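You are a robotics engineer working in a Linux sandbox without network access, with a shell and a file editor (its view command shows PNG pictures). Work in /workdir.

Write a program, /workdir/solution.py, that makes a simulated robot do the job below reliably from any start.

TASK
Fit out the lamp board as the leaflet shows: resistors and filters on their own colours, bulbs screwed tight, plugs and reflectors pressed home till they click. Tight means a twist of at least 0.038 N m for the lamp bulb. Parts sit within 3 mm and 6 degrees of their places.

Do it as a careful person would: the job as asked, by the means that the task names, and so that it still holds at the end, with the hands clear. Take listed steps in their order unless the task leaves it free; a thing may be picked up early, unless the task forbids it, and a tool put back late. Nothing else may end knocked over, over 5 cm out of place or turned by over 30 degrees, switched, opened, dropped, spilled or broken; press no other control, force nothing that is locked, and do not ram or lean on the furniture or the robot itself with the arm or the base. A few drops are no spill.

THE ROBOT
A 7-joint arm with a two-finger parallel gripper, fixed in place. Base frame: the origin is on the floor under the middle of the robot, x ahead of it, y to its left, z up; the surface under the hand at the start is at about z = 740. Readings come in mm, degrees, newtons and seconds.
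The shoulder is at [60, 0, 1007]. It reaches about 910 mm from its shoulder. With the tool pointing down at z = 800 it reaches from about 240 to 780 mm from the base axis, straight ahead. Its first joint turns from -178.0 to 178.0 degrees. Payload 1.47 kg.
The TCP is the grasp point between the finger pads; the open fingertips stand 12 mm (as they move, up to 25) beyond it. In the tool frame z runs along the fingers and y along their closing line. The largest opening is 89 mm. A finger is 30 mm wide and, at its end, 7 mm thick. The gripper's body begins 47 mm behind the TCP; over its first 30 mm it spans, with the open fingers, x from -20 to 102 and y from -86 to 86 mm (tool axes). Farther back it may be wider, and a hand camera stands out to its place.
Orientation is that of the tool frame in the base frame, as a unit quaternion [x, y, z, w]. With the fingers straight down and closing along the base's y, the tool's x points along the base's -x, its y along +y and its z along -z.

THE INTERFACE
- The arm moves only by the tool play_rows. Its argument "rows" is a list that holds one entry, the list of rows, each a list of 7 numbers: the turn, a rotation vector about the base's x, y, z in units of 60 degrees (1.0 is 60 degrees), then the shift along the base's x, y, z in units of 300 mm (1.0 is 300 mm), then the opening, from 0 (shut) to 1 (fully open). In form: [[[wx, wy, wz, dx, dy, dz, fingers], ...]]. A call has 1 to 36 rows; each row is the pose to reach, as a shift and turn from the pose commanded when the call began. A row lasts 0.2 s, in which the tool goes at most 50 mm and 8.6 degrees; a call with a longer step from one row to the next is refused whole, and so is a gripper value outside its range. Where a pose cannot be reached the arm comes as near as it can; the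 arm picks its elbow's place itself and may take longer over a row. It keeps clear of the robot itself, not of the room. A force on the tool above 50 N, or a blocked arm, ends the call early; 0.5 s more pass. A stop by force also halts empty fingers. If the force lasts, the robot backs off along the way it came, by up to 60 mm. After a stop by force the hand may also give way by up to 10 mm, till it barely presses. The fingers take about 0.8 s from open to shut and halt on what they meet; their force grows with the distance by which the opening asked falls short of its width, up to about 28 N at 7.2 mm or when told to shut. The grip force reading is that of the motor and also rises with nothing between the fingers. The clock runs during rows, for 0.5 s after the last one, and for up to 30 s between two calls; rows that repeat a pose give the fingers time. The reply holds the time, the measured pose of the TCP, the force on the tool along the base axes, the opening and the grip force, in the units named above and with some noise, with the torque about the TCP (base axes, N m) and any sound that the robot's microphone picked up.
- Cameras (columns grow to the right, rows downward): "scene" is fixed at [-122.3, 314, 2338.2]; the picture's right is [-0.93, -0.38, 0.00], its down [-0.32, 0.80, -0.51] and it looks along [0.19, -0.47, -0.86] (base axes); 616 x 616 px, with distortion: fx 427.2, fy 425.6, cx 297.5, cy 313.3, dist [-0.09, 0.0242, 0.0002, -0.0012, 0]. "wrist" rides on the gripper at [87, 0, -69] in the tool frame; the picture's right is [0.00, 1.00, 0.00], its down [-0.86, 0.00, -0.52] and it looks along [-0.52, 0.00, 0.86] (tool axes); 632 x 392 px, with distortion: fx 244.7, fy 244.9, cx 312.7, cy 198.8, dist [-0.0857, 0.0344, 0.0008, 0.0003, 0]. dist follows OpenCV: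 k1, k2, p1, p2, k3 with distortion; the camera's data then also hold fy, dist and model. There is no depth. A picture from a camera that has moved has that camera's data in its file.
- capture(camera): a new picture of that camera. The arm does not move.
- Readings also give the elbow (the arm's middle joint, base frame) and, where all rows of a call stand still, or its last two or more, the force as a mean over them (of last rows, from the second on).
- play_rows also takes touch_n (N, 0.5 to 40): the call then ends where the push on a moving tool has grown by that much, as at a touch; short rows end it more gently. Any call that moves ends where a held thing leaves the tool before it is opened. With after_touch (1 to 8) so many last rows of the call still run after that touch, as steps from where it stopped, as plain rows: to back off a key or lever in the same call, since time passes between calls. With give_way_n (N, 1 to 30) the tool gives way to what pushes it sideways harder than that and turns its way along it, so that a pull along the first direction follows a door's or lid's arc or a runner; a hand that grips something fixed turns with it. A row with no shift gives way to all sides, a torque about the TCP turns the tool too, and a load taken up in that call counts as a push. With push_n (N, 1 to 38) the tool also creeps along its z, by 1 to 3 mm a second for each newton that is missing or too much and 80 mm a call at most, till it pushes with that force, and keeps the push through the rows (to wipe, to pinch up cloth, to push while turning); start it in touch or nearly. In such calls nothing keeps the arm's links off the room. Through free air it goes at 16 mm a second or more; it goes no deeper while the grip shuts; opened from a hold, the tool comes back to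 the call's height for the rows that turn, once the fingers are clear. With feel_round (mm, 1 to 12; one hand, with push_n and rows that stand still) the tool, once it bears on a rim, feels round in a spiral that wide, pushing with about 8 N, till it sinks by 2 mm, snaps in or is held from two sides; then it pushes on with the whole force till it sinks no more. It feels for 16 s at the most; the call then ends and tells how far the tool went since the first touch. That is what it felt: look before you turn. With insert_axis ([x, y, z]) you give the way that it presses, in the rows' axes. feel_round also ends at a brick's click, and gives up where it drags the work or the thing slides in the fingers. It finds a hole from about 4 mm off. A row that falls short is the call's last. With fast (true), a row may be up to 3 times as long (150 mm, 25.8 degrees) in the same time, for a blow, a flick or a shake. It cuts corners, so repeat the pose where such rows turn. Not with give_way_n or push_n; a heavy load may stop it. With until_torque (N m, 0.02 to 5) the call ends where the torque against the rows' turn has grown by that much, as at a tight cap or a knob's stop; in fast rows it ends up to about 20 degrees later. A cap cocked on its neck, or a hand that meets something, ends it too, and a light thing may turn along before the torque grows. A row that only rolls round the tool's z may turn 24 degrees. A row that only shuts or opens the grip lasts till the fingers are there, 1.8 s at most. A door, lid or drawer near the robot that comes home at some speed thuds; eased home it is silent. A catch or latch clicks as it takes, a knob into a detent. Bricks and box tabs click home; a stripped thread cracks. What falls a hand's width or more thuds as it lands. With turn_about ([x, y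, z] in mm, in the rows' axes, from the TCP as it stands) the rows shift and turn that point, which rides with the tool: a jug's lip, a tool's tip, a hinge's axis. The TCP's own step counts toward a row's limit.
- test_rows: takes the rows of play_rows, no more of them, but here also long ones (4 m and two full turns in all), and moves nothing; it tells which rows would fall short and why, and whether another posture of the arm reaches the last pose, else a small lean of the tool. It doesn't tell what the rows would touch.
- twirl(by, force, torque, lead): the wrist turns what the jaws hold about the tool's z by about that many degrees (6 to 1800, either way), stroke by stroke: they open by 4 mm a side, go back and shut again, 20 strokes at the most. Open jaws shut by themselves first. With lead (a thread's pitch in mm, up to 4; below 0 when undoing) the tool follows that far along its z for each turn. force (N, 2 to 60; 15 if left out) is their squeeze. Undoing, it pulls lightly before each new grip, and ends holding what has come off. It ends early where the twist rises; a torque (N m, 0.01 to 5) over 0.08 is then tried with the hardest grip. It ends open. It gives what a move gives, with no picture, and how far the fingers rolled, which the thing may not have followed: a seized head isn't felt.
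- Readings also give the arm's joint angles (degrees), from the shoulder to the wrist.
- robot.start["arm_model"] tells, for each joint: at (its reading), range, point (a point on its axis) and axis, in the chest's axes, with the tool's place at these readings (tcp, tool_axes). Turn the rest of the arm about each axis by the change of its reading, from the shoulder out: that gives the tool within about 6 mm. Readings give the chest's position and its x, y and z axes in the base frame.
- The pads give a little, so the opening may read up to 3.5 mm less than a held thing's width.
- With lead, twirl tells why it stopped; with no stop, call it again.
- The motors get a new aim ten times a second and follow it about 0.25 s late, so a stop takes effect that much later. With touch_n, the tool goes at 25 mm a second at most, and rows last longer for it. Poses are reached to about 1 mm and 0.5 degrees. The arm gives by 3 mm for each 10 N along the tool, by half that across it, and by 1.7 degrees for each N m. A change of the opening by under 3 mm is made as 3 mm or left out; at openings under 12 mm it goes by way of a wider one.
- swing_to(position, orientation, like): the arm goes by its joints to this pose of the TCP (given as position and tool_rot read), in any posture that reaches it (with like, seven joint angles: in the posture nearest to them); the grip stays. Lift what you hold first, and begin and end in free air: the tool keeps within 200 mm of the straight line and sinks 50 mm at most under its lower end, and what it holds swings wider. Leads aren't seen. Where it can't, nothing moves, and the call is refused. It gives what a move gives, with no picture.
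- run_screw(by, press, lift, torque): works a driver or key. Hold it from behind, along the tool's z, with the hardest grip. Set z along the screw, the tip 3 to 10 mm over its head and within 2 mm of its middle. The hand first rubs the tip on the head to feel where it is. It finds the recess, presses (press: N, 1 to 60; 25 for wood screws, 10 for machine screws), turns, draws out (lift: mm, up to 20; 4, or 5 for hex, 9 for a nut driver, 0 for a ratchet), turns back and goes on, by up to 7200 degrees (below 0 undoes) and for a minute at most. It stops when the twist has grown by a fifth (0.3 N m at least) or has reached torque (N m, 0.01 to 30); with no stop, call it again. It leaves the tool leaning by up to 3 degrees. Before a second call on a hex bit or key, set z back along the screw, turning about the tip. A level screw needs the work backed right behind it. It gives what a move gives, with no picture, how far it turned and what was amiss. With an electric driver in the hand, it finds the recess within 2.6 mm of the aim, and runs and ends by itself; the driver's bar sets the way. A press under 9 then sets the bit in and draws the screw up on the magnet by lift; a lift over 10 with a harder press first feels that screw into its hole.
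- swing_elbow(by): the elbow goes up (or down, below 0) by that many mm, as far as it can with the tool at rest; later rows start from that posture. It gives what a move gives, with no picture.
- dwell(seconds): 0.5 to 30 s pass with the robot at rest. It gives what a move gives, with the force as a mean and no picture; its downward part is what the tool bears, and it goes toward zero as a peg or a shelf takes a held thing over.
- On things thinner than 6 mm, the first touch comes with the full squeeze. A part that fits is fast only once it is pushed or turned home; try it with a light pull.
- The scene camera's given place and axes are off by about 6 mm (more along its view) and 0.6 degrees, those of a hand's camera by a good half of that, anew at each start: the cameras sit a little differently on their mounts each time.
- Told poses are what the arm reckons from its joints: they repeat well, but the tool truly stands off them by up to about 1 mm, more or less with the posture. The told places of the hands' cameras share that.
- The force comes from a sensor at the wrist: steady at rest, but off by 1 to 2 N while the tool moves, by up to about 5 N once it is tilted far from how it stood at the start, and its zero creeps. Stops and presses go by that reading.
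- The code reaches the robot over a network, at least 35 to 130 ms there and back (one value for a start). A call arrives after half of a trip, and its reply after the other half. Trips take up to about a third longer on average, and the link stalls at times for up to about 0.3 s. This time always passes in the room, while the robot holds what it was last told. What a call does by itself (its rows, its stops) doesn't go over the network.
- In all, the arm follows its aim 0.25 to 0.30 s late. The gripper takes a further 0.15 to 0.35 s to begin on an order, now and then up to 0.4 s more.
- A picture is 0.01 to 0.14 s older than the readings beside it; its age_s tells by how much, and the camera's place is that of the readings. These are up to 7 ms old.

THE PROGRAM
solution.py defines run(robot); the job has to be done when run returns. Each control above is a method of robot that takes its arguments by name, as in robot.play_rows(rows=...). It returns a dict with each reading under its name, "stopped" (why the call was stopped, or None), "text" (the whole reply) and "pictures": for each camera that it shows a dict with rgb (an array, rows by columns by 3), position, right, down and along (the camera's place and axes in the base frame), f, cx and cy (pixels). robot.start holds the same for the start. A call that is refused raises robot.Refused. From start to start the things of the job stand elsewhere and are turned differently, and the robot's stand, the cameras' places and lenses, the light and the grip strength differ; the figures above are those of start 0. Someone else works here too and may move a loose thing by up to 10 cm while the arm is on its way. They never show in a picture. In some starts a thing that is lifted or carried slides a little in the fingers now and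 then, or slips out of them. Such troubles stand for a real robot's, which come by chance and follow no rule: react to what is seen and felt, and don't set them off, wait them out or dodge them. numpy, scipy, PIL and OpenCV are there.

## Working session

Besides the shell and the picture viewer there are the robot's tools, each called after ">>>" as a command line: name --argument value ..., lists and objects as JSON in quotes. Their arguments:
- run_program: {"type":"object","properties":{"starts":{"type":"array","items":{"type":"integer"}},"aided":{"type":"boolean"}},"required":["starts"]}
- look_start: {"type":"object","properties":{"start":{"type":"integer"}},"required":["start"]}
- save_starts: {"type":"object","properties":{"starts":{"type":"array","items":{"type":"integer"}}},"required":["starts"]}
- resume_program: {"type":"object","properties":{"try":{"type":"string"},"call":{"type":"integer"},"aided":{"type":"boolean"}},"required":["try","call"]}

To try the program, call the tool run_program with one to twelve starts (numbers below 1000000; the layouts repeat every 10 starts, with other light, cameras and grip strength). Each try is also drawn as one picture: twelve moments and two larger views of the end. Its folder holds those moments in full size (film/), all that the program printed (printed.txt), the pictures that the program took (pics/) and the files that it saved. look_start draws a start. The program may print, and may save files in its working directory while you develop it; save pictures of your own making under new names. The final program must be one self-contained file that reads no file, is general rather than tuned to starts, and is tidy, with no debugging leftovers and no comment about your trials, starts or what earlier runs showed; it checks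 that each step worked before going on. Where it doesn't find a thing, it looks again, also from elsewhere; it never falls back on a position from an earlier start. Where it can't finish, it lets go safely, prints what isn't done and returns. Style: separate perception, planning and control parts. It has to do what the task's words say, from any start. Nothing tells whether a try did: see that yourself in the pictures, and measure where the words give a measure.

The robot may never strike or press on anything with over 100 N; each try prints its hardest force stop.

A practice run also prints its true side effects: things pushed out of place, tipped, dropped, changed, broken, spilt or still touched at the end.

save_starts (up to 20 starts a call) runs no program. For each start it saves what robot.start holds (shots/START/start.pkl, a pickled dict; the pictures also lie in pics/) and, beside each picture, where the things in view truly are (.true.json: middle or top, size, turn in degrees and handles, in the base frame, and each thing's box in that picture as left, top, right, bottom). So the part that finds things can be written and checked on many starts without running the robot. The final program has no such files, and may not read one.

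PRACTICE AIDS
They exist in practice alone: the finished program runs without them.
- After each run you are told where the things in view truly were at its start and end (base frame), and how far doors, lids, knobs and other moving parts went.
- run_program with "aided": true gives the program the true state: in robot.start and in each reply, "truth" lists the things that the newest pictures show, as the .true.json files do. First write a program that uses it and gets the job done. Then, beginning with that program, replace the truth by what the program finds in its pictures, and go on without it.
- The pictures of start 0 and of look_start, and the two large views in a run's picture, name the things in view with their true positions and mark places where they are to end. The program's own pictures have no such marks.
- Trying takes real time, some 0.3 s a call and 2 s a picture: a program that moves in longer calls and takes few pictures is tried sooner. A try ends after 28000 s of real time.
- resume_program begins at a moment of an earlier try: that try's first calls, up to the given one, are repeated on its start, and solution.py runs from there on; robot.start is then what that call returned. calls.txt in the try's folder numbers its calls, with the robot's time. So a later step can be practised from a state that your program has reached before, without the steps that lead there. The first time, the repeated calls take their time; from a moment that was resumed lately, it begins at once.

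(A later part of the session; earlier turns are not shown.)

```bash
cd /workdir/dev/src; cat 50_bench.py 60_job.py
```

```text
# ======================================================================================
# The job: looking and handling
# ======================================================================================

NOMINAL_TABLE = 740.0
# Places of the camera, each with the hand's lean, that together show the table within reach.
SURVEY = [(470, 0, 1050, 25), (450, -300, 1050, 25), (660, -330, 1020, 31), (640, 0, 1040, 15),
          (660, 330, 1020, 31), (450, 300, 1050, 25)]
HOVER = 45.0


@dataclass
class Held:
    part: Thing
    pose: np.ndarray        # in the tool frame
    grip: Grip
    gap: float              # the opening that it was taken with


@dataclass(frozen=True)
class Fit:
    """How a kind of part goes into its place."""

    lead: float             # how far it goes in while it is held
    sure: float             # the depth that shows it to be in
    push: float             # the force for that
    rest: float             # how far it then has to go till it is home
    aside: float = 0.0      # where to feel the height of the mouth first, if that is needed


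FITS = {BULB: Fit(6.0, 3.4, 5.0, 4.1, aside=8.0), REFLECTOR: Fit(10.0, 6.0, 6.0, 2.0),
        FILTER: Fit(6.8, 3.5, 7.0, 0.0), PLUG: Fit(7.5, 3.5, 13.0, 5.5, aside=6.0)}


class Bench:
    """The arm at the table: keeps the scene up to date, and moves parts about in it."""

    def __init__(self, arm):
        self.arm, self.kinematics = arm, arm.kinematics
        self.scene = self.planner = None
        self.held = None
        self.fitted = {}            # parts on the board, with their poses in the board's frame
        self.board_is_known = True

    # ---- moving ----

    def travel(self, stance, lift=0.0):
        """Goes over everything to a stance, or to a height above it."""
        end = Stance(moved(stance.pose, lift * UP), stance.joints)
        points, least_height, left_out = whole_skin(round(self.arm.gap)), self.scene.table + 105, []
        if self.held:
            points = np.vstack([points, apply(self.held.pose, self.held.part.kind.corners)])
            least_height, left_out = self.scene.table + 42, [self.held.part]
        relief = Relief(self.scene, *left_out)
        self.arm.raise_elbow()
        self.arm.follow(self.planner.path(self.arm.stance, end, relief, points, least_height))

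    # ---- looking ----

    def survey(self):
        """Pictures of the whole table, from high up."""
        if self.scene:
            self.arm.rise(max(self.scene.table + 160 - self.arm.pose[2, 3], 0))
        self.arm.open(self.arm.WIDEST)
        views = []
        for x, y, z, lean in SURVEY:
            camera = hand_turn(self.kinematics.azimuth((x, y)), lean) @ frame(rotation=CAMERA_MOUNT[:3, :3])
            pose = moved(camera, (x, y, z)) @ inverse(CAMERA_MOUNT)
            try:
                self.arm.swing(Stance(pose, self.kinematics.solve(pose)[0][0]))
            except Trouble:
                self.arm.follow([moved(self.arm.pose, max(z - self.arm.pose[2, 3], 0) * UP), pose])
            views.append(self.arm.look())
        return views

    def views_of(self, thing, reach, count=2, slants=(0, 18, 32)):
        """Pictures of a thing from near by."""
        is_marked = thing.kind.marks is not None and not thing.is_askew
        spots = apply(thing.pose, thing.kind.marks[:, :3] if is_marked else thing.kind.body)
        views, others = [], self.scene.others(thing)
        for stance in self.planner.viewpoints(spots, others, self.arm.stance.joints, reach, count, slants):
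            self.travel(stance)
            views.append(self.arm.look())
        if not views:
            raise Trouble(f"the {thing} cannot be looked at")
        return views

    def read_scene(self, views, table):
        board = find_board(views, table)
        self.arm.eye.white = paper_white(views, board)
        calibrate(views, board, [])
        furniture = [board, *find_racks(views, table, board)]
        leaflet = find_leaflet(views, table, furniture)
        self.scene = Scene(table, board, lane_colours(views, board), *furniture[1:], leaflet,
                           clutter_votes(views, table, furniture + [leaflet]))
        self.scene.parts = find_parts(views, KIT, self.scene, furniture, self.scene.open_ground())
        self.planner = Planner(self.kinematics, self.scene)

    def feel_table(self):
        """The height of the table, felt with the fingertips on a bare place."""
        self.arm.open(24)
        poses = np.array([shift(x, y, self.scene.table + finger_reach(24)) @ hand_turn(0)
                          for x in (400, 360) for y in (0, -100, 100, -200, 200)])
        pose = poses[Relief(self.scene).lift(poses, whole_skin(60), 20).round().argmin()]
        self.travel(Stance(pose, self.kinematics.solve(pose)[0][0]), lift=25)
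        if not self.arm.feel(moved(pose, -20 * UP), gentle=26):
            raise Trouble("the table was not felt")
        self.arm.rise(3)
        self.arm.feel(moved(self.arm.pose, -6 * UP))
        return self.arm.pose[2, 3] - finger_reach(self.arm.gap)

    def take_stock(self):
        """Finds everything, and learns how the camera sits on the hand."""
        views = self.survey()
        self.read_scene(views, NOMINAL_TABLE)
        table = self.feel_table()
        self.arm.open(self.arm.WIDEST)
        self.read_scene(views + self.views_of(self.scene.board, 220, count=4), table)

    @property
    def loose(self):
        return [part for part in self.scene.parts if part not in self.fitted]

    def move_board(self, pose):
        self.scene.board.pose = pose
        for part, place in self.fitted.items():
            part.pose = pose @ place

    def in_view(self):
        """All that may hide something, with a held part where it is now."""
        if self.held:
            self.held.part.pose = self.arm.pose @ self.held.pose
        return self.scene.others()

    def locate_board(self, count=2):
        """Measures the board's pose afresh, and gives the pictures."""
        board = self.scene.board
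        for _ in range(3):
            views = self.views_of(board, 230, count)
            others = self.scene.others(board, *self.loose)
            fit = refine(views, board, others, reaches=(4.5, 4.5, 3.0, 2.2))
            if fit.match < 0.5:
                fit = max(fit, find_board(views, self.scene.table), key=lambda fit: fit.match)
            shifted = distance(fit.pose, board.pose)
            if fit.match > 0.35:
                self.move_board(fit.pose)
            if fit.match > 0.35 and shifted < 15:
                self.board_is_known = True
                return views
        raise Trouble("the board was not found")

    def track_furniture(self, views):
        """Follows the racks, and notes whether the board has moved, where the views show them well."""
        scene = self.scene
        for thing in scene.furniture:
            find = outline_sightings if thing.kind is BULB_RACK else None
            fit = refine(views, thing, scene.others(thing), reaches=(4.5, 4.5, 3.0, 2.2), find=find)
            if fit.match > 0.55 and thing is not scene.board:
                thing.pose = fit.pose
            elif fit.match > 0.55 and distance(fit.pose, thing.pose) > 3:
                self.move_board(fit.pose)
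                self.board_is_known = False
        scene.votes = scene.votes + clutter_votes(views, scene.table, scene.others() + [scene.leaflet])

    def find_missing(self, views, ground):
        scene = self.scene
        scene.parts += find_parts(views, scene.missing, scene, scene.others(), ground)

    def refit(self, part, views, is_thorough):
        """A part's best pose in the views. One that stands raised over the board keeps its height."""
        others = self.scene.others(part)
        fit = fit_body(views, part, others)
        is_raised = (part.tilt < 1 and covers(self.scene.board, part.position)
                     and apply(part.pose, part.kind.body)[:, 2].min() > self.scene.board.position[2] + 8)
        if fit.match > 0.4 and (is_raised or not is_thorough):
            return fit
        return fit_any_way(views, part, self.scene, others)

    def look_over(self, part):
        """Looks closely at a loose part and round it. What is not where it was thought to be is struck off."""
        scene, spot = self.scene, part.position
        self.arm.open(self.arm.WIDEST)
        views = self.views_of(part, 190)
        self.track_furniture(views)
        own = self.refit(part, views, is_thorough=True)
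        if own.is_askew or own.match < LEAST_MATCH + 0.1:
            part.pose = own.pose if own.match > LEAST_MATCH else part.pose
            with suppress(Trouble):
                views += self.views_of(part, 180, count=4, slants=(25, 42) if part.kind is PLUG else (42,))
            own = self.refit(part, views, is_thorough=True)
        for near in sorted(self.loose, key=lambda other: distance(other.pose, part.pose)):
            if near is not part and (np.linalg.norm(near.position - spot) > 110
                                     or len(best_views(views, near.position, scene.others(near), 2)) < 2):
                continue
            fit = own if near is part else self.refit(near, views, is_thorough=False)
            if fit.match - scene.doubt(fit) > LEAST_MATCH:
                near.pose, near.match = fit.pose, fit.match
            elif near is part or fit.match < LEAST_MATCH / 2:
                scene.parts.remove(near)
                scene.doubts.append(near.position)
        nearby = np.linalg.norm((MAP.points(0) - spot)[..., :2], axis=-1) < 150
        self.find_missing(views, scene.open_ground() & nearby)

    def examine(self, part):
        """Looks a part over, searches for what has gone astray, and tells whether the part is there."""
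        count = len(self.scene.parts)
        self.look_over(part)
        if len(self.scene.parts) < count:
            self.search(is_thorough=False)
        return part in self.scene.parts

    def check_on(self, part):
        """Finds out what has become of a part."""
        self.arm.open(self.arm.WIDEST)
        self.locate_board()
        if part in self.loose:
            self.examine(part)

    def search(self, is_thorough):
        """Looks the table over for the parts that are missing."""
        scene = self.scene
        views = self.survey() + self.locate_board(count=3)
        scene.plug_rack.pose, scene.bulb_rack.pose = (rack.pose for rack in find_racks(views, scene.table, scene.board))
        for x, y in itertools.product((420, 600, 760), (-400, -200, 0, 200, 400)) if is_thorough else ():
            with suppress(Trouble):
                views += self.views_of(Thing(BULB, "white", shift(x, y, scene.table + 30)), 230, count=1)
        self.track_furniture(views)
        for part in self.loose:
            others = scene.others(part)
            if fit_body(best_views(views, part.position, others, 3) or views, part, others).match < LEAST_MATCH / 2:
                scene.parts.remove(part)
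        self.find_missing(views, scene.open_ground())
        for wanted in dict.fromkeys(scene.missing):
            for guess in find_askew(views, *wanted, scene)[:3]:
                if wanted in scene.missing and not any(overlap(guess, part) for part in scene.parts):
                    scene.parts.append(guess)
                    self.look_over(guess)

    def has_moved(self, thing):
        """Whether one picture from here shows that a thing is no longer where it was seen."""
        view, others = self.arm.look(), [other for other in self.in_view() if other is not thing]
        if thing.is_askew or len(sightings([view], thing, others, 2.5)[0]) < 20:
            return False
        fit = refine([view], thing, others)
        return fit.match < 0.25 or distance(fit.pose, thing.pose) > 4

    # ---- handling ----

    @property
    def is_holding(self):
        return self.held is not None and self.arm.gap > self.held.grip.least - 4.5

    def check_hold(self):
        if not self.is_holding:
            raise Trouble(f"the {self.held.part} is not in the fingers")

    def pick(self, part, transfer):
        """Takes a part up."""
        arm, grip, pose = self.arm, transfer.grip, transfer.pick.pose
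        arm.open(transfer.pick.gap)
        self.travel(transfer.pick, lift=HOVER)
        arm.settle(moved(pose, HOVER * UP))
        if not self.planner.has_failed(pose[None]) and self.has_moved(part):
            self.planner.failures.append(pose)
            raise Trouble(f"the {part} has moved")
        self.planner.failures.append(pose)
        tips = np.vstack(finger_pieces(arm.gap)[:2])
        clearance = apply(pose, tips)[:, 2].min() - self.scene.table
        touched = arm.feel(moved(pose, -(clearance + 2.5) * UP) if clearance < 3 else pose)
        if touched and arm.pose[2, 3] > pose[2, 3] + 1.5:
            raise Trouble(f"the fingers met something over the {part}")
        lying = pose @ transfer.hold
        if touched:
            lying = moved(lying, (apply(arm.pose, tips)[:, 2].min() - self.scene.table) * UP)
            arm.rise(1.0 + finger_reach(grip.least) - finger_reach(arm.gap))
        arm.open(grip.least - 9)
        self.held = Held(part, inverse(arm.pose) @ lying, grip, transfer.pick.gap)
        self.held.pose[1, 3] = transfer.hold[1, 3]
        if not self.is_holding:
            self.held = None
            self.scene.doubts.append(part.position)
            arm.open(transfer.pick.gap)
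            raise Trouble(f"the fingers shut beside the {part}")
        arm.follow(between(arm.pose, moved(arm.pose, 24 * UP), 3))
        self.check_hold()
        self.planner.failures.pop()

    def carry(self, goal, joints, lift):
        """Brings the held part to a height over a goal, and gives the tool's pose at that goal."""
        stance = Stance(goal @ inverse(self.held.pose), joints)
        self.travel(stance, lift)
        self.check_hold()
        return stance.pose

    def release(self, gap):
        self.in_view()
        self.held = None
        self.arm.open(gap)

    def set_down(self, put, goal):
        """Lowers the held part onto the table."""
        pose = self.carry(goal, put.joints, lift=25)
        self.arm.feel(moved(pose, -8 * UP), gentle=16)
        self.release(max(put.gap, self.arm.gap + 12))
        self.arm.rise(HOVER)

    def insert(self, put, goal, fit):
        """Feels the held part into its hole, as far as it can go while held, and lets go."""
        arm = self.arm
        pose = self.carry(goal, put.joints, lift=HOVER)
        if covers(self.scene.board, goal[:3, 3]) and self.has_moved(self.scene.board):
            before = self.scene.board.pose
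            self.locate_board()
            goal = self.scene.board.pose @ inverse(before) @ goal
            if distance(before, self.scene.board.pose) > 8:
                raise Trouble("the board has moved")
            pose = self.carry(goal, put.joints, lift=HOVER)
        mouth = nominal = pose[2, 3] + fit.lead

        def touch(offset):
            """The height at which the part bears, this far aside of its goal."""
            aim = moved(pose, goal[:3, :3] @ (*offset, 0))
            over = moved(aim, (max(mouth + 3.5, arm.pose[2, 3]) - aim[2, 3]) * UP)
            arm.follow([moved(arm.pose, (over - arm.pose)[2, 3] * UP), over])
            arm.settle(over)
            arm.feel(moved(aim, (mouth - nominal - 3) * UP), gentle=fit.lead + 10)
            self.check_hold()
            if arm.pose[2, 3] > nominal + 9:
                raise Trouble(f"the {self.held.part} met something over its place")
            return arm.pose[2, 3]

        if fit.aside:
            mouth = touch((0, fit.aside))
        offsets, heights = [(0, 0), *circle(1.8, 6)[:, :2], *circle(3.5, 12)[:, :2]], []
        for offset in offsets:
            heights.append(touch(offset))
            mouth = max(mouth, heights[-1])
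            if mouth - heights[-1] < fit.sure <= mouth - min(heights):
                touch(offsets[int(np.argmin(heights))])
            if mouth - arm.pose[2, 3] > 0.8:
                arm.press(fit.push, mouth - fit.lead)
            if mouth - arm.pose[2, 3] >= fit.sure:
                part, sunk = self.held.part, mouth - arm.pose[2, 3]
                self.release(put.gap)
                part.pose = moved(goal, (fit.lead - sunk) * UP)
                arm.rise(HOVER)
                return
        raise Trouble(f"the {self.held.part} did not go into its place")

    def push(self, start, end):
        """Pushes along the table with shut fingers."""
        self.planner.failures.append(start.pose)
        self.arm.open(0)
        self.travel(start, lift=HOVER)
        self.arm.settle(moved(start.pose, HOVER * UP))
        if not self.arm.feel(start.pose):
            self.arm.feel(end.pose, gentle=0, touch=8.0)
        self.arm.rise(HOVER)

    def recover(self):
        """After trouble: gets the hand empty and into free air."""
        arm, held = self.arm, self.held
        if held and not self.is_holding:
            self.release(max(held.gap, arm.opening))
            held.part.pose = frame(self.scene.floor(held.part.position) + 8 * UP) @ turn("x", 90)
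        arm.play(arm.rows([moved(arm.pose, 30 * UP)], 10))
        if self.held:
            self.in_view()
            put = self.planner.best_put(held.part.kind, held.grip, held.pose[None], np.zeros(1),
                                        self.planner.lay_bys(held.part), Relief(self.scene, held.part))
            if not put:
                raise Trouble(f"there is no room to put the {held.part} down")
            self.set_down(*put[1:3])
        self.board_is_known = False

    def withdraw(self):
        """Ends with an empty hand, high and clear of everything."""
        with suppress(Trouble):
            self.recover()
        with suppress(Trouble):
            if self.held:
                self.arm.feel(moved(self.arm.pose, -150 * UP))
                self.release(self.arm.gap + 12)
            self.arm.rise(max(NOMINAL_TABLE + 230 - self.arm.pose[2, 3], 0))


# ======================================================================================
# The job: its steps
# ======================================================================================

TIGHT, THREAD_PITCH = 0.06, 1.8     # N m, with a margin over what the task asks; mm a turn
HARDEST_PRESS, SEATING_PRESS = 42.0, 12.0
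MOVES = 10                          # that may be spent on one part


@dataclass(eq=False)
class Place:
    """Where on the board a part belongs."""

    name: str
    kind: Kind
    colour: str
    pose: np.ndarray        # the part's, in the board's frame
    under: "Place" = None   # what has to be fitted before it can be
    part: Thing = None      # the part that is home in it
    fastenings: int = 0     # how often the part now standing in it has been pressed or turned
    has_clicked: bool = False

    def takes(self, part):
        return part.kind is self.kind and part.colour == self.colour

    def holds(self, part, board):
        """Whether a part stands in this place, home or not."""
        offset = inverse(board.pose @ self.pose) @ part.pose
        return (np.linalg.norm(offset[:2, 3]) < 3.5 and -4 < offset[2, 3] < 11 and part.tilt < 8
                and (self.kind.round or abs(offset[1, 0]) < 0.15))


def leaflet_steps(lanes):
    """The places of each of the leaflet's steps."""
    steps = [[], [], [], [], []]
    for x, lane in zip(LANES, lanes):
        bulb = Place(f"bulb of the {lane} lamp", BULB, "white", shift(x, LAMP_Y, 26))
        reflector = Place(f"reflector of the {lane} lamp", REFLECTOR, "white", shift(x, LAMP_Y, 26), bulb)
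        places = (bulb, reflector, Place(f"{lane} filter", FILTER, lane, shift(x, LAMP_Y, 58.8), reflector),
                  Place(f"{lane} resistor", PLUG, lane, shift(x, RESISTOR_Y, 12.3) @ turn("z", 90)),
                  Place(f"link of the {lane} lamp", PLUG, "black", shift(x, LINK_Y, 12.3) @ turn("z", 90)))
        for step, place in zip(steps, places):
            step.append(place)
    return steps


class Job:
    def __init__(self, bench):
        self.bench, self.arm = bench, bench.arm
        self.steps = leaflet_steps(COLOURS)
        self.moves = Counter()  # spent on each part

    @property
    def board(self):
        return self.bench.scene.board

    @property
    def undone(self):
        return [place for step in self.steps for place in step if not place.part]

    def work(self):
        if not any(self.attempt(self.bench.take_stock) for _ in range(3)):
            return
        self.steps = leaflet_steps(self.bench.scene.lanes)
        if self.bench.scene.missing:
            self.attempt(self.bench.search, False)
        for _ in range(2):
            for step in self.steps:
                self.do_step(step)
            self.attempt(self.inspect)
            if not self.undone:
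                return

    def attempt(self, action, *arguments):
        """Does something, and tells whether it went through. If not, frees the hand."""
        try:
            action(*arguments)
            return True
        except Trouble as trouble:
            self.recover(trouble)
            return False

    def recover(self, trouble):
        for _ in range(3):
            try:
                return self.bench.recover()
            except Trouble as more:
                trouble = more
        raise trouble

    def do_step(self, step):
        bench, searches = self.bench, 0
        for _ in range(MOVES * len(step)):
            places = [place for place in step if not place.part and (not place.under or place.under.part)]
            parts = [part for part in bench.loose if any(place.takes(part) for place in places)]
            parts = [part for part in parts if self.moves[part] < MOVES]
            if not places or (not parts and searches == 2):
                return
            if not parts:
                searches += 1
                self.attempt(bench.search, searches > 1)
                continue
            part = min(parts, key=self.awkwardness)
            self.moves[part] += 1
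            if not self.attempt(self.advance, part, [place for place in places if place.takes(part)]):
                self.attempt(bench.check_on, part)

    def awkwardness(self, part):
        """Parts on the board go first, then near and free ones, as that makes room for the others."""
        crowd = sum(distance(other.pose, part.pose) < 60 for other in self.bench.loose)
        return (np.linalg.norm(part.position[:2]) + 40 * crowd + 40 * self.moves[part]
                - 900 * covers(self.board, part.position))

    def advance(self, part, places):
        """Makes the one move that brings a part nearest to being fitted."""
        bench, planner = self.bench, self.bench.planner
        if not bench.board_is_known:
            bench.locate_board()
        if not bench.examine(part):
            return
        for place in places:
            if place.holds(part, self.board) and place.fastenings < 3:
                return self.fasten(part, place)
        fit, grips = FITS[part.kind], [grip for grip in part.kind.grips if not grip.cost]
        goals = [(self.board.pose @ shift(0, 0, fit.rest) @ place.pose, 0.0) for place in places]
        is_in_open = bench.scene.is_in_open(part)
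        if part.is_askew:
            return self.fetch(part)
        transfer = (part.tilt < 1 or part.match > 0.5 or is_in_open) and planner.transfer(
            part, goals, grips, dearest=12.0 if is_in_open or part.tilt < 1 else 6.0)
        if transfer:
            place = places[int(np.argmin([distance(goal, transfer.goal) for goal, _ in goals]))]
            bench.pick(part, transfer)
            snaps, place.fastenings = self.arm.snaps, 0
            bench.insert(transfer.put, transfer.goal, fit)
            place.has_clicked = self.arm.snaps > snaps
            return self.fasten(part, place)
        if part.kind is PLUG and is_in_open and part.tilt > 1:
            seats = [(moved(seat, fit.rest * UP), 0.0) for seat in bench.scene.seats()
                     if all(distance(seat, other.pose) > 25 for other in bench.scene.parts)]
            transfer = planner.transfer(part, seats, grips)
        if transfer:
            bench.pick(part, transfer)
            bench.insert(transfer.put, transfer.goal, fit)
        else:
            self.fetch(part)

    def fetch(self, part):
        """Brings a part into the open, or else makes room round it."""
        bench, planner = self.bench, self.bench.planner
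        transfer = planner.fetch(part, dearest=11.0)
        neighbours = sorted((other for other in bench.loose if distance(other.pose, part.pose) < 120),
                            key=lambda other: distance(other.pose, part.pose))
        for other in neighbours[1:] if not transfer else ():
            if planner.fetch(part, dearest=11.0, ignored=[other]) and planner.fetch(other, dearest=11.0):
                transfer = bench.examine(other) and planner.fetch(other)
                part = other
                break
        if transfer:
            bench.pick(part, transfer)
            return bench.set_down(transfer.put, transfer.goal)
        cost, start, end = min((planner.push(other) for other in neighbours
                                if other.kind in (PLUG, BULB) and distance(other.pose, part.pose) < 50 or other is part),
                               key=lambda push: push[0])
        if not np.isfinite(cost):
            raise Trouble(f"the {part} cannot be reached")
        bench.push(start, end)
        part.pose = moved(part.pose, (end.pose - start.pose)[:3, 3])

    # ---- fastening ----

    def fasten(self, part, place):
        """Makes a part fast that stands in its place."""
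        bench = self.bench
        bench.fitted[part] = inverse(self.board.pose) @ part.pose
        place.fastenings += 1
        try:
            self.arm.open(self.arm.WIDEST)
            bench.locate_board()
            if part.kind is BULB:
                self.screw(part, place)
            elif part.kind is FILTER:
                self.seat(part, place)
            elif not place.has_clicked:
                self.press_home(part, place)
        except Trouble:
            del bench.fitted[part]
            raise
        bench.fitted[part], place.part = place.pose, part
        bench.move_board(self.board.pose)

    def reach_over(self, part, tip_height, gap):
        """Brings the fingers over a fitted part, and gives the tool's pose with their tips at that height."""
        stance = self.bench.planner.stance_over(part, tip_height, gap, self.arm.stance.joints)
        if not stance:
            raise Trouble(f"there is no room over the {part}")
        self.arm.open(gap)
        self.bench.travel(stance, lift=30)
        self.arm.settle(moved(stance.pose, 30 * UP))
        return stance.pose

    def touch_top(self, part, place, gap):
        """Sets the fingertips on a part, and gives the height that the TCP would have if it were home."""
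        pose = self.reach_over(part, part.kind.body[:, 2].max(), gap)
        home = pose[2, 3] + (self.board.pose @ place.pose - part.pose)[2, 3]
        touched = self.arm.feel(moved(pose, (home - 5 - pose[2, 3]) * UP), gentle=pose[2, 3] - home + 10)
        if not touched or not -2.5 < self.arm.pose[2, 3] - home < FITS[part.kind].rest + 4.5:
            raise Trouble(f"the {part} does not stand in its place")
        return home

    def screw(self, part, place):
        arm = self.arm
        if arm.feel(self.reach_over(part, -5.0, 28)):
            raise Trouble("the fingers met the bulb")
        is_tight = any(arm.twirl(TIGHT, THREAD_PITCH) for _ in range(3))
        arm.open(30)
        arm.rise(HOVER)
        self.bench.board_is_known = False
        home = self.touch_top(part, place, 0)
        if not is_tight or arm.pose[2, 3] > home + 2:
            raise Trouble("the bulb did not screw home")
        arm.rise(HOVER)

    def seat(self, part, place):
        home = self.touch_top(part, place, 0)
        lowest = self.arm.press(SEATING_PRESS, home - 2)
        if lowest > home + 1.0:
            lowest = self.arm.press(2 * SEATING_PRESS, home - 2)
        if lowest > home + 2.0:
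            raise Trouble(f"the {part} does not sit on its reflector")
        self.arm.rise(HOVER)

    def press_home(self, part, place):
        """Presses till the click. On a later try, a part that is as deep as it goes needs none."""
        arm, snaps = self.arm, self.arm.snaps
        home = self.touch_top(part, place, 24 if part.kind is REFLECTOR else 0)
        lowest = arm.press(HARDEST_PRESS, home - 2)
        place.has_clicked = arm.snaps > snaps
        if not place.has_clicked and (place.fastenings < 3 or lowest > home + 0.8):
            raise Trouble(f"the {part} did not click home")
        arm.rise(HOVER)

    # ---- checking ----

    def inspect(self):
        """Looks the board over, and reopens each place whose part should show in it and does not."""
        bench = self.bench

        def shows(place, views):
            fit = fit_body(views, place.part, bench.scene.others(place.part))
            return fit.match > LEAST_MATCH and place.holds(fit, self.board)

        self.arm.open(self.arm.WIDEST)
        views = bench.locate_board(count=4)
        for place in itertools.chain(*self.steps):
            if place.part and place.kind in (FILTER, PLUG) and not shows(place, views):
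                if not shows(place, bench.views_of(place.part, 170, count=3)):
                    del bench.fitted[place.part]
                    place.part, place.fastenings, place.has_clicked = None, 0, False


def run(robot):
    job = Job(Bench(Arm(robot)))
    try:
        job.work()
    except Trouble as trouble:
        print("Stopped:", trouble)
    job.bench.withdraw()
    for place in job.undone:
        print("Not done:", place.name)
```

```bash
cd /workdir/dev/src; cat 00_head.py 10_kit.py 40_arm.py
```

```text
"""Fit out the lamp board in the leaflet's order: bulbs, reflectors, filters, resistors, links.

Parts of this file:
  geometry    frames, and the sizes of the kit and of the hand
  perception  finds the board, the racks, the parts and the clutter in wrist pictures
  planning    arm kinematics, collision checks, grasps and paths
  control     moves, guarded descents, presses
  job         the steps, each with its check and its way to recover

Lengths are in mm, angles in degrees, forces in N. A pose is a 4 x 4 matrix.
"""
import itertools
from collections import Counter
from contextlib import suppress
from dataclasses import dataclass, field
from functools import cached_property, lru_cache

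import cv2
import numpy as np
from scipy.spatial import ConvexHull
from scipy.spatial.transform import Rotation


# ======================================================================================
# Geometry
# ======================================================================================

UP = np.array([0.0, 0.0, 1.0])


def frame(position=(0, 0, 0), rotation=None):
    pose = np.eye(4)
    pose[:3, 3] = position
    if rotation is not None:
        pose[:3, :3] = rotation
    return pose


def shift(x, y, z):
    return frame((x, y, z))


def turn(axis, angle):
    """A turn about the x, y or z axis, as a pose."""
    i, j = {"x": (1, 2), "y": (2, 0), "z": (0, 1)}[axis]
    c, s = np.cos(np.radians(angle)), np.sin(np.radians(angle))
    pose = np.eye(4)
    pose[i, i], pose[i, j], pose[j, i], pose[j, j] = c, -s, s, c
    return pose


def twist(step):
    """The pose of a shift (first three numbers) and a rotation vector (last three)."""
    return frame(step[:3], cv2.Rodrigues(np.radians(np.asarray(step[3:], float)))[0])


def inverse(pose):
    return frame(-pose[:3, :3].T @ pose[:3, 3], pose[:3, :3].T)


def apply(pose, points):
    return np.asarray(points, float) @ pose[:3, :3].T + pose[:3, 3]


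def moved(pose, offset):
    """The pose shifted along the base axes."""
    return frame(offset) @ pose


def unit(vectors):
    vectors = np.asarray(vectors, float)
    return vectors / np.maximum(np.linalg.norm(vectors, axis=-1, keepdims=True), 1e-9)


def heading(vector):
    return float(np.degrees(np.arctan2(vector[1], vector[0])))


def wrap(angle):
    return (angle + 180.0) % 360.0 - 180.0


def turn_between(a, b):
    """The rotation vector, in base axes, that takes pose a's orientation to pose b's."""
    return Rotation.from_matrix(b[:3, :3] @ a[:3, :3].T).as_rotvec(degrees=True)


def distance(a, b):
    return float(np.linalg.norm(a[:3, 3] - b[:3, 3]))


def between(a, b, count):
    """Evenly spaced poses on the straight way from a (left out) to b."""
    offset, rotation = b[:3, 3] - a[:3, 3], np.radians(turn_between(a, b))
    return [frame(a[:3, 3] + offset * k / count,
                  cv2.Rodrigues(rotation * k / count)[0] @ a[:3, :3])
            for k in range(1, count + 1)]


def hand_turn(yaw, lean=0.0):
    """The hand pointing down with its camera towards yaw; a positive lean raises the camera."""
    return turn("z", yaw) @ turn("y", -lean) @ turn("x", 180)


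def box_corners(low, high):
    return np.array(list(itertools.product(*zip(low, high))), float)


def finger_reach(gap):
    """How far the fingertips stand beyond the TCP at this opening."""
    return float(np.interp(gap, [0, 8, 16, 24, 34, 40, 50, 70, 89],
                           [24.4, 25.0, 25.2, 25.2, 24.6, 24.2, 23.0, 18.7, 12.1]))



# ======================================================================================
# Geometry: the kit and the hand
# ======================================================================================

def block(length, width, low, high):
    return box_corners((-length / 2, -width / 2, low), (length / 2, width / 2, high))


def bevelled(corners, bevel):
    """A box about the origin with its edges broken."""
    return np.vstack([corners - bevel * np.sign(corners) * (1 - axis) for axis in np.eye(3)])


def drum(*sections):
    """The corners of a round body on the z axis, from (radius, height) pairs."""
    return np.vstack([circle(radius, 20) + height * UP for radius, height in sections])


def circle(radius, count):
    angles = np.linspace(0, 2 * np.pi, count, endpoint=False)
    return radius * np.c_[np.cos(angles), np.sin(angles), np.zeros(count)]


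def ring_marks(centre, radius, count):
    """Marks are rows of a point on a line and the direction across that line."""
    return np.hstack([centre + circle(radius, count), circle(1, count)])


def line_marks(xs, ys, across):
    return np.array([[x, y, 0, *across, 0] for x in xs for y in ys], float)


def strokes(points, along, normals, least_facing):
    """Strokes are rows of a point, the way that the grain runs there, the surface's normal,
    and how far that has to face an eye for the point to show."""
    columns = np.broadcast_arrays(points, unit(along), unit(normals))
    return np.hstack(columns + (np.full((len(points), 1), least_facing),)).astype(np.float32)


def hoop(radius, height, end=0, count=22):
    """Strokes round the z axis: on a round body's side, or on its upper (1) or lower (-1) end."""
    outwards = circle(1, count)
    return strokes(radius * outwards + height * UP, np.cross(UP, outwards),
                   end * UP if end else outwards, 0.12 if end else -0.2)


def staves(lower, upper, rows, count):
    """Strokes along a round body's side, between two (radius, height) pairs."""
    outwards, (wider, higher) = circle(1, count), np.subtract(upper, lower)
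    return np.vstack([strokes(radius * outwards + height * UP, wider * outwards + higher * UP,
                              higher * outwards - wider * UP, -0.3)
                      for radius, height in np.linspace(lower, upper, 2 * rows + 1)[1::2]])


def panel(half_sizes, axis, side):
    """Strokes round one face of a box."""
    spans, rows = np.diag(half_sizes), []
    for along, across in itertools.permutations(np.delete(spans, axis, 0)):
        line = np.linspace(-along, along, 2 * int(along.sum() / 3.5) + 3)[1::2]
        rows += [strokes(side * spans[axis] + edge * across + line, along, side * spans[axis], 0.1)
                 for edge in (-1, 1)]
    return np.vstack(rows)


def skin(piece, spacing):
    """Points along the edges, and across the faces, of a convex piece."""
    edges = {tuple(sorted(edge)) for face in ConvexHull(piece).simplices
             for edge in itertools.combinations(face, 2)}
    lines = [np.linspace(piece[a], piece[b], int(np.linalg.norm(piece[a] - piece[b]) / spacing) + 2)
             for a, b in edges]
    points = np.vstack([piece] + lines)
    return points[np.unique(np.round(points / spacing), axis=0, return_index=True)[1]]


@dataclass(frozen=True, eq=False)
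class Grip:
    """A way to hold a part."""

    place: np.ndarray       # a frame in the part; the pads close along its x
    face: tuple             # the size along its y and z of what they bear on
    width: float
    least: float            # the width once the part has given way to the pads
    cost: float = 0.0

    @property
    def patch(self):
        """Points on the section half-way between the pads."""
        steps = np.linspace(-0.5, 0.5, 7)
        return np.array([(0, y * self.face[0], z * self.face[1]) for y in steps for z in steps])


@dataclass(frozen=True, eq=False)
class Kind:
    """A kind of thing, made of convex pieces: first its body, then what sticks out of it."""

    name: str
    pieces: list
    rests: list = ()            # (turn about x, turn about y, height) of the ways it can lie
    grips: list = ()
    marks: np.ndarray = None    # lines on it that contrast with their ground
    grain: list = ()            # strokes along its edges and its shading
    foot: list = ()             # strokes that only its lower end shows
    round: bool = False

    @property
    def body(self):
        return self.pieces[0]

    @cached_property
    def corners(self):
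        return np.vstack(self.pieces)

    @cached_property
    def surface(self):
        return np.vstack([skin(piece, 7.0) for piece in self.pieces])

    @cached_property
    def boxes(self):
        """The middles and the half sizes of the boxes round the pieces."""
        return (np.array([(piece.max(0) + piece.min(0)) / 2 for piece in self.pieces]),
                np.array([np.ptp(piece, axis=0) / 2 for piece in self.pieces]))


LANES = (-75.0, 0.0, 75.0)                      # board x of the three circuits
LAMP_Y, RESISTOR_Y, LINK_Y = 56.0, -18.0, -66.0
RING_RADIUS, HOLDER_HEIGHT, PIN_X = 25.75, 12.0, 9.5
RACK_SEATS = [(x, y) for x in (-60.0, 0.0, 60.0) for y in (-45.0, 45.0)]

# The frames of the board and of the racks lie in the middle of their tops.
BOARD = Kind(
    "board",
    [block(240, 200, -32, 0)] + [drum((11, 0), (11, HOLDER_HEIGHT)) + (x, LAMP_Y, 0) for x in LANES],
    marks=np.vstack(
        [ring_marks((x, LAMP_Y, 0), RING_RADIUS, 12) for x in LANES]
        + [line_marks(LANES, (22, 14, 6, -38, -45, -85), (1, 0))]
        + [line_marks((x - 13, x + 13), (-6, -17, -29), (1, 0)) for x in LANES]
        + [line_marks((-92, -60, -45, -30, -15, 15, 30, 45, 60, 92), (-92, 92), (0, 1))]))
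PLUG_RACK = Kind(
    "plug rack", [block(180, 190, -22, 0)],
    marks=np.vstack([line_marks([x], (y - PIN_X, y + PIN_X), across)
                     for x, y in RACK_SEATS for across in ((1, 0), (0, 1))]))
BULB_RACK = Kind("bulb rack", [block(220, 240, -19, 0)])
# The leaflet leans back along x from its foot; it is modelled as a flight of steps.
LEAFLET = Kind("leaflet", [box_corners((x, -225, 0), (195, 225, 22.5 + 2 * x)) for x in range(0, 122, 11)])

# A part's frame lies in the middle of its body; its z points up once it is fitted.
PLUG = Kind("plug",
            [bevelled(block(34, 16, -12.3, 12.3), 1.0)]
            + [drum((1.9, -25.3), (1.9, -12.3)) + (x, 0, 0) for x in (-PIN_X, PIN_X)],
            rests=[(90, 0, 8.0), (0, 0, 12.3), (0, 90, 17.0)],
            grips=[Grip(frame(), (13, 21), 34, 34), Grip(turn("z", 90), (30, 21), 16, 16),
                   Grip(shift(0, 0, -6.5) @ turn("y", 90), (6, 24), 38, 34, cost=1.5)],
            grain=[panel((16.7, 7.7, 12), axis, side) for axis in range(3) for side in (-1, 1)]
            + [panel((13, 1.3, 12.3), 2, 1)])
BULB = Kind("bulb",
            [drum((8, -14.1), (8, 7.5), (6.3, 11.5), (3, 14.1)), drum((4.8, -24.1), (4.8, -14.1))],
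            rests=[(90, 0, 8.0), (0, 0, 14.1)], round=True,
            grips=[Grip(shift(0, 0, -3.3), (5, 21), 16, 16),
                   Grip(shift(0, 0, -5) @ turn("y", 90), (7, 7), 38, 16, cost=1.5)],
            grain=[staves((8, -14), (8, 7.5), 4, 12), staves((7.6, 9), (2, 14.6), 1, 12), hoop(8, -14, count=14),
                   staves((4.8, -24), (4.8, -14), 2, 8), hoop(4.3, -24, count=8)])
FILTER = Kind("filter", [drum((21.5, -6.8), (22, 4), (18.5, 7.5)), drum((17, -13.5), (17, -6.8))],
              rests=[(0, 0, 13.5)], round=True,
              grips=[Grip(shift(0, 0, -2), (12, 12), 44, 44)],
              grain=[staves((22, -6.8), (22, 4), 1, 20), hoop(22, 5), hoop(22, 5, 1), hoop(22, -6.5),
                     hoop(22, -6.5, -1), hoop(16.7, -13.5, -1)],
              foot=[hoop(16.5, -13.5, -1), hoop(17.2, -7, -1)])
REFLECTOR = Kind("reflector", [drum((22, -26), (22, 26))], rests=[(0, 0, 26.0)], round=True,
                 grips=[Grip(shift(0, 0, 15), (12, 22), 44, 44)], marks=ring_marks((0, 0, 26), 21, 24),
                 grain=[staves((22, -26), (22, 26), 4, 18), hoop(21.5, 26), hoop(21.5, 26, 1), hoop(19.3, 26, 1),
                        hoop(21.5, -26), hoop(21.5, -26, -1), hoop(11, -26, -1)],
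                 foot=[hoop(11, -26, -1)])

COLOURS = ("red", "green", "blue")


def is_printed(points):
    """Which points of the board's top, in its frame, are on or close by its lines and holders."""
    x, y = np.abs(points[..., :1] - LANES).min(-1), points[..., 1]
    radius = np.hypot(x, y - LAMP_Y)
    return ((radius < 15) | (np.abs(radius - RING_RADIUS) < 3.5) | (x < 3.5) | (np.abs(np.abs(y) - 92) < 3)
            | (np.abs(x - 13) < 3.5) & (np.abs(y - RESISTOR_Y) < 18))


@dataclass(eq=False)
class Thing:
    kind: Kind
    colour: str
    pose: np.ndarray
    match: float = 1.0      # how well the pictures bear out the pose, 0 to 1

    def __str__(self):
        return f"{self.colour} {self.kind.name}"

    @property
    def position(self):
        return self.pose[:3, 3]

    @property
    def tilt(self):
        return float(np.degrees(np.arccos(np.clip(self.pose[2, 2], -1, 1))))

    @property
    def is_askew(self):
        """Whether it lies in another way than its kind does on a level top."""
        if self.kind is REFLECTOR:
            return self.tilt > 8
        if self.kind is FILTER:
            return 8 < self.tilt < 172
        slant = np.abs(self.pose[2, :3])
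        return (max(slant[2], np.hypot(*slant[:2])) if self.kind.round else slant.max()) < 0.99

    def at(self, pose, match=1.0):
        return Thing(self.kind, self.colour, pose, match)


PAD_HALF_WIDTH = 15.0
CAMERA_MOUNT = frame((87, 0, -69), np.array([[0, 1, 0], [-0.856, 0, -0.517], [-0.517, 0, 0.856]]).T)


def finger_pieces(gap):
    """The two fingers with their knuckles, as convex pieces in the tool frame."""
    inner, tip, outer = gap / 2, finger_reach(gap), 55 + 0.36 * gap
    outlines = [
        (PAD_HALF_WIDTH, [(inner, tip), (inner + 7, tip), (inner + 7, tip - 39), (inner, tip - 39)]),
        (8, [(inner + 7, tip - 15), (inner + 13, tip - 19), (inner + 13, tip - 39), (inner + 7, tip - 39)]),
        (17, [(inner + 1, tip - 38), (inner + 18, tip - 38), (outer, -37), (outer, -60), (inner + 1, -60)]),
    ]
    return [np.array([(x, side * y, z) for x in (-half, half) for y, z in outline])
            for half, outline in outlines for side in (-1, 1)]


def hand_pieces(gap):
    """The whole hand: fingers, palm, camera and the body up to the wrist."""
    outer = 55 + 0.36 * gap
    return finger_pieces(gap) + [box_corners((-21, -outer, -85), (21, outer, -46)),
                                 box_corners((20, -24, -115), (104, 24, -71)),
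                                 drum((42, -72), (57, -86), (57, -260))]


# ======================================================================================
# Control
# ======================================================================================

class Trouble(Exception):
    """A step has not gone as planned."""


class Arm:
    """The robot's controls, in poses."""

    WIDEST = 89.0
    STIFFNESS = 1.6         # N for each mm that a blocked tool is told to go down

    def __init__(self, robot):
        self.robot, self.reading = robot, robot.start
        self.kinematics, self.eye = Kinematics(robot.start), Eye()
        self.opening = robot.start["finger_gap"]
        self.snaps = 0          # how many have been heard

    @property
    def pose(self):
        return frame(self.reading["position"], Rotation.from_quat(self.reading["tool_rot"]).as_matrix())

    @property
    def stance(self):
        return Stance(self.pose, np.array(self.reading["joint angles"], float), self.gap)

    @property
    def gap(self):
        return float(self.reading["finger_gap"])

    @property
    def force(self):
        return np.array(self.reading.get("mean force", self.reading["contact_force"]), float)

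    def call(self, control, **arguments):
        """Works one of the robot's controls, and tells why it ended early, if it did."""
        try:
            self.reading = control(**arguments)
        except self.robot.Refused as refusal:
            raise Trouble(str(refusal)) from refusal
        self.snaps += any(sound in str(self.reading.get("heard")) for sound in ("snap", "click"))
        return self.reading["stopped"]

    def look(self):
        return View(self.robot.capture(camera="wrist")["pictures"]["wrist"], self.gap, self.eye)

    def swing(self, stance):
        """Goes by the joints; for high and free air only."""
        stopped = self.call(self.robot.swing_to, position=stance.pose[:3, 3].tolist(),
                            orientation=Rotation.from_matrix(stance.pose[:3, :3]).as_quat().tolist(),
                            like=stance.joints.tolist())
        if stopped:
            raise Trouble(stopped)

    def raise_elbow(self):
        """Brings an elbow that has drifted aside back up, where the plans have it."""
        if abs(self.stance.joints[2]) > 32:
            self.call(self.robot.swing_elbow, by=150)

    def play(self, poses, **options):
        """Plays one row for each pose, and tells why that ended early, if it did."""
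        start, fingers = self.pose, float(np.clip(self.opening / self.WIDEST, 0, 1))
        rows = [[*(turn_between(start, pose) / 60).tolist(), *((pose - start)[:3, 3] / 300).tolist(), fingers]
                for pose in poses]
        return self.call(self.robot.play_rows, rows=[rows], **options)

    def rows(self, waypoints, stride):
        """Poses through the waypoints, no further apart than a row may go."""
        poses = [self.pose]
        for waypoint in waypoints:
            steps = max(distance(poses[-1], waypoint) / stride, np.linalg.norm(turn_between(poses[-1], waypoint)) / 7.5)
            poses += between(poses[-1], waypoint, int(steps) + 1)
        return poses[1:]

    def follow(self, waypoints):
        """Goes through the waypoints in free air."""
        poses = self.rows(waypoints, 35.0)
        while poses:
            turns = np.array([np.linalg.norm(turn_between(self.pose, pose)) for pose in poses[:30]])
            count = int(np.cumprod(turns < 160).sum())
            stopped = self.play(self.rows(poses[:count], 42.0)[:36])
            if stopped:
                raise Trouble(stopped)
            poses = poses[count:]

    def settle(self, pose, within=0.4):
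        """Goes to a pose close by as exactly as the arm can."""
        for _ in range(3):
            if distance(self.pose, pose) < within and np.linalg.norm(turn_between(self.pose, pose)) < 0.4:
                break
            self.follow([pose, pose])

    def rise(self, height):
        self.follow([moved(self.pose, height * UP)])

    def feel(self, pose, gentle=8.0, touch=3.0):
        """Goes straight towards a pose, the last stretch slowly, and tells whether it touched on the way."""
        length = distance(self.pose, pose)
        slow = moved(pose, (self.pose - pose)[:3, 3] * min(gentle / max(length, 0.1), 1))
        poses = self.rows([slow], max(5.0, length / 12)) + between(slow, pose, int(min(gentle, length, 28) / 1.3) + 1)
        stopped = self.play(poses, touch_n=touch)
        if stopped and "as much as was asked" not in stopped:
            raise Trouble(stopped)
        return bool(stopped)

    def open(self, gap):
        """Sets the opening of the fingers and waits for them."""
        if abs(gap - self.opening) > 0.5:
            self.opening = min(gap, self.WIDEST)
            self.play([self.pose] * 3)

    def press(self, most, lowest):
        """Presses down from a touch till something snaps, the push is at its most or the TCP at its lowest.

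        The arm would bow outwards under the load, so each step gives way to the sideways force.
        It stops where the tool wanders, as it does on a thing that it is about to slide off.
        Then it eases off, and gives the lowest height that the TCP had.
        """
        self.play([self.pose] * 3)
        start, rest, snaps, total = self.pose, self.force, self.snaps, np.zeros(3)
        outwards = unit(start[:3, 3] * (1, 1, 0))
        for _ in range(24):
            push, wander = self.force - rest, np.linalg.norm((self.pose - start)[:2, 3])
            if self.snaps > snaps or push[2] > most - 0.5 or self.pose[2, 3] < lowest or wander > 2.5:
                break
            depth = min(np.clip(most / 8, 1.0, 3.0), (most + 1 - push[2]) / self.STIFFNESS)
            step = 0.35 * push * (1, 1, 0) - depth * (UP + 0.25 * outwards * (push[2] > 2))
            total += step
            if self.play(between(self.pose, moved(self.pose, step), 2) + [moved(self.pose, step)] * 2):
                return self.pose[2, 3]
        reached = self.pose
        if np.any(total):
            self.play(between(reached, moved(reached, (reached - start)[:3, 3] - total), 3))
        return reached[2, 3]

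    def twirl(self, torque, lead):
        """Screws in what stands between the fingers, and tells whether it came tight."""
        stopped = self.call(self.robot.twirl, by=720, force=15, torque=torque, lead=lead)
        self.opening = self.gap
        if stopped and "rose to the torque" not in stopped:
            raise Trouble(stopped)
        return bool(stopped)
```

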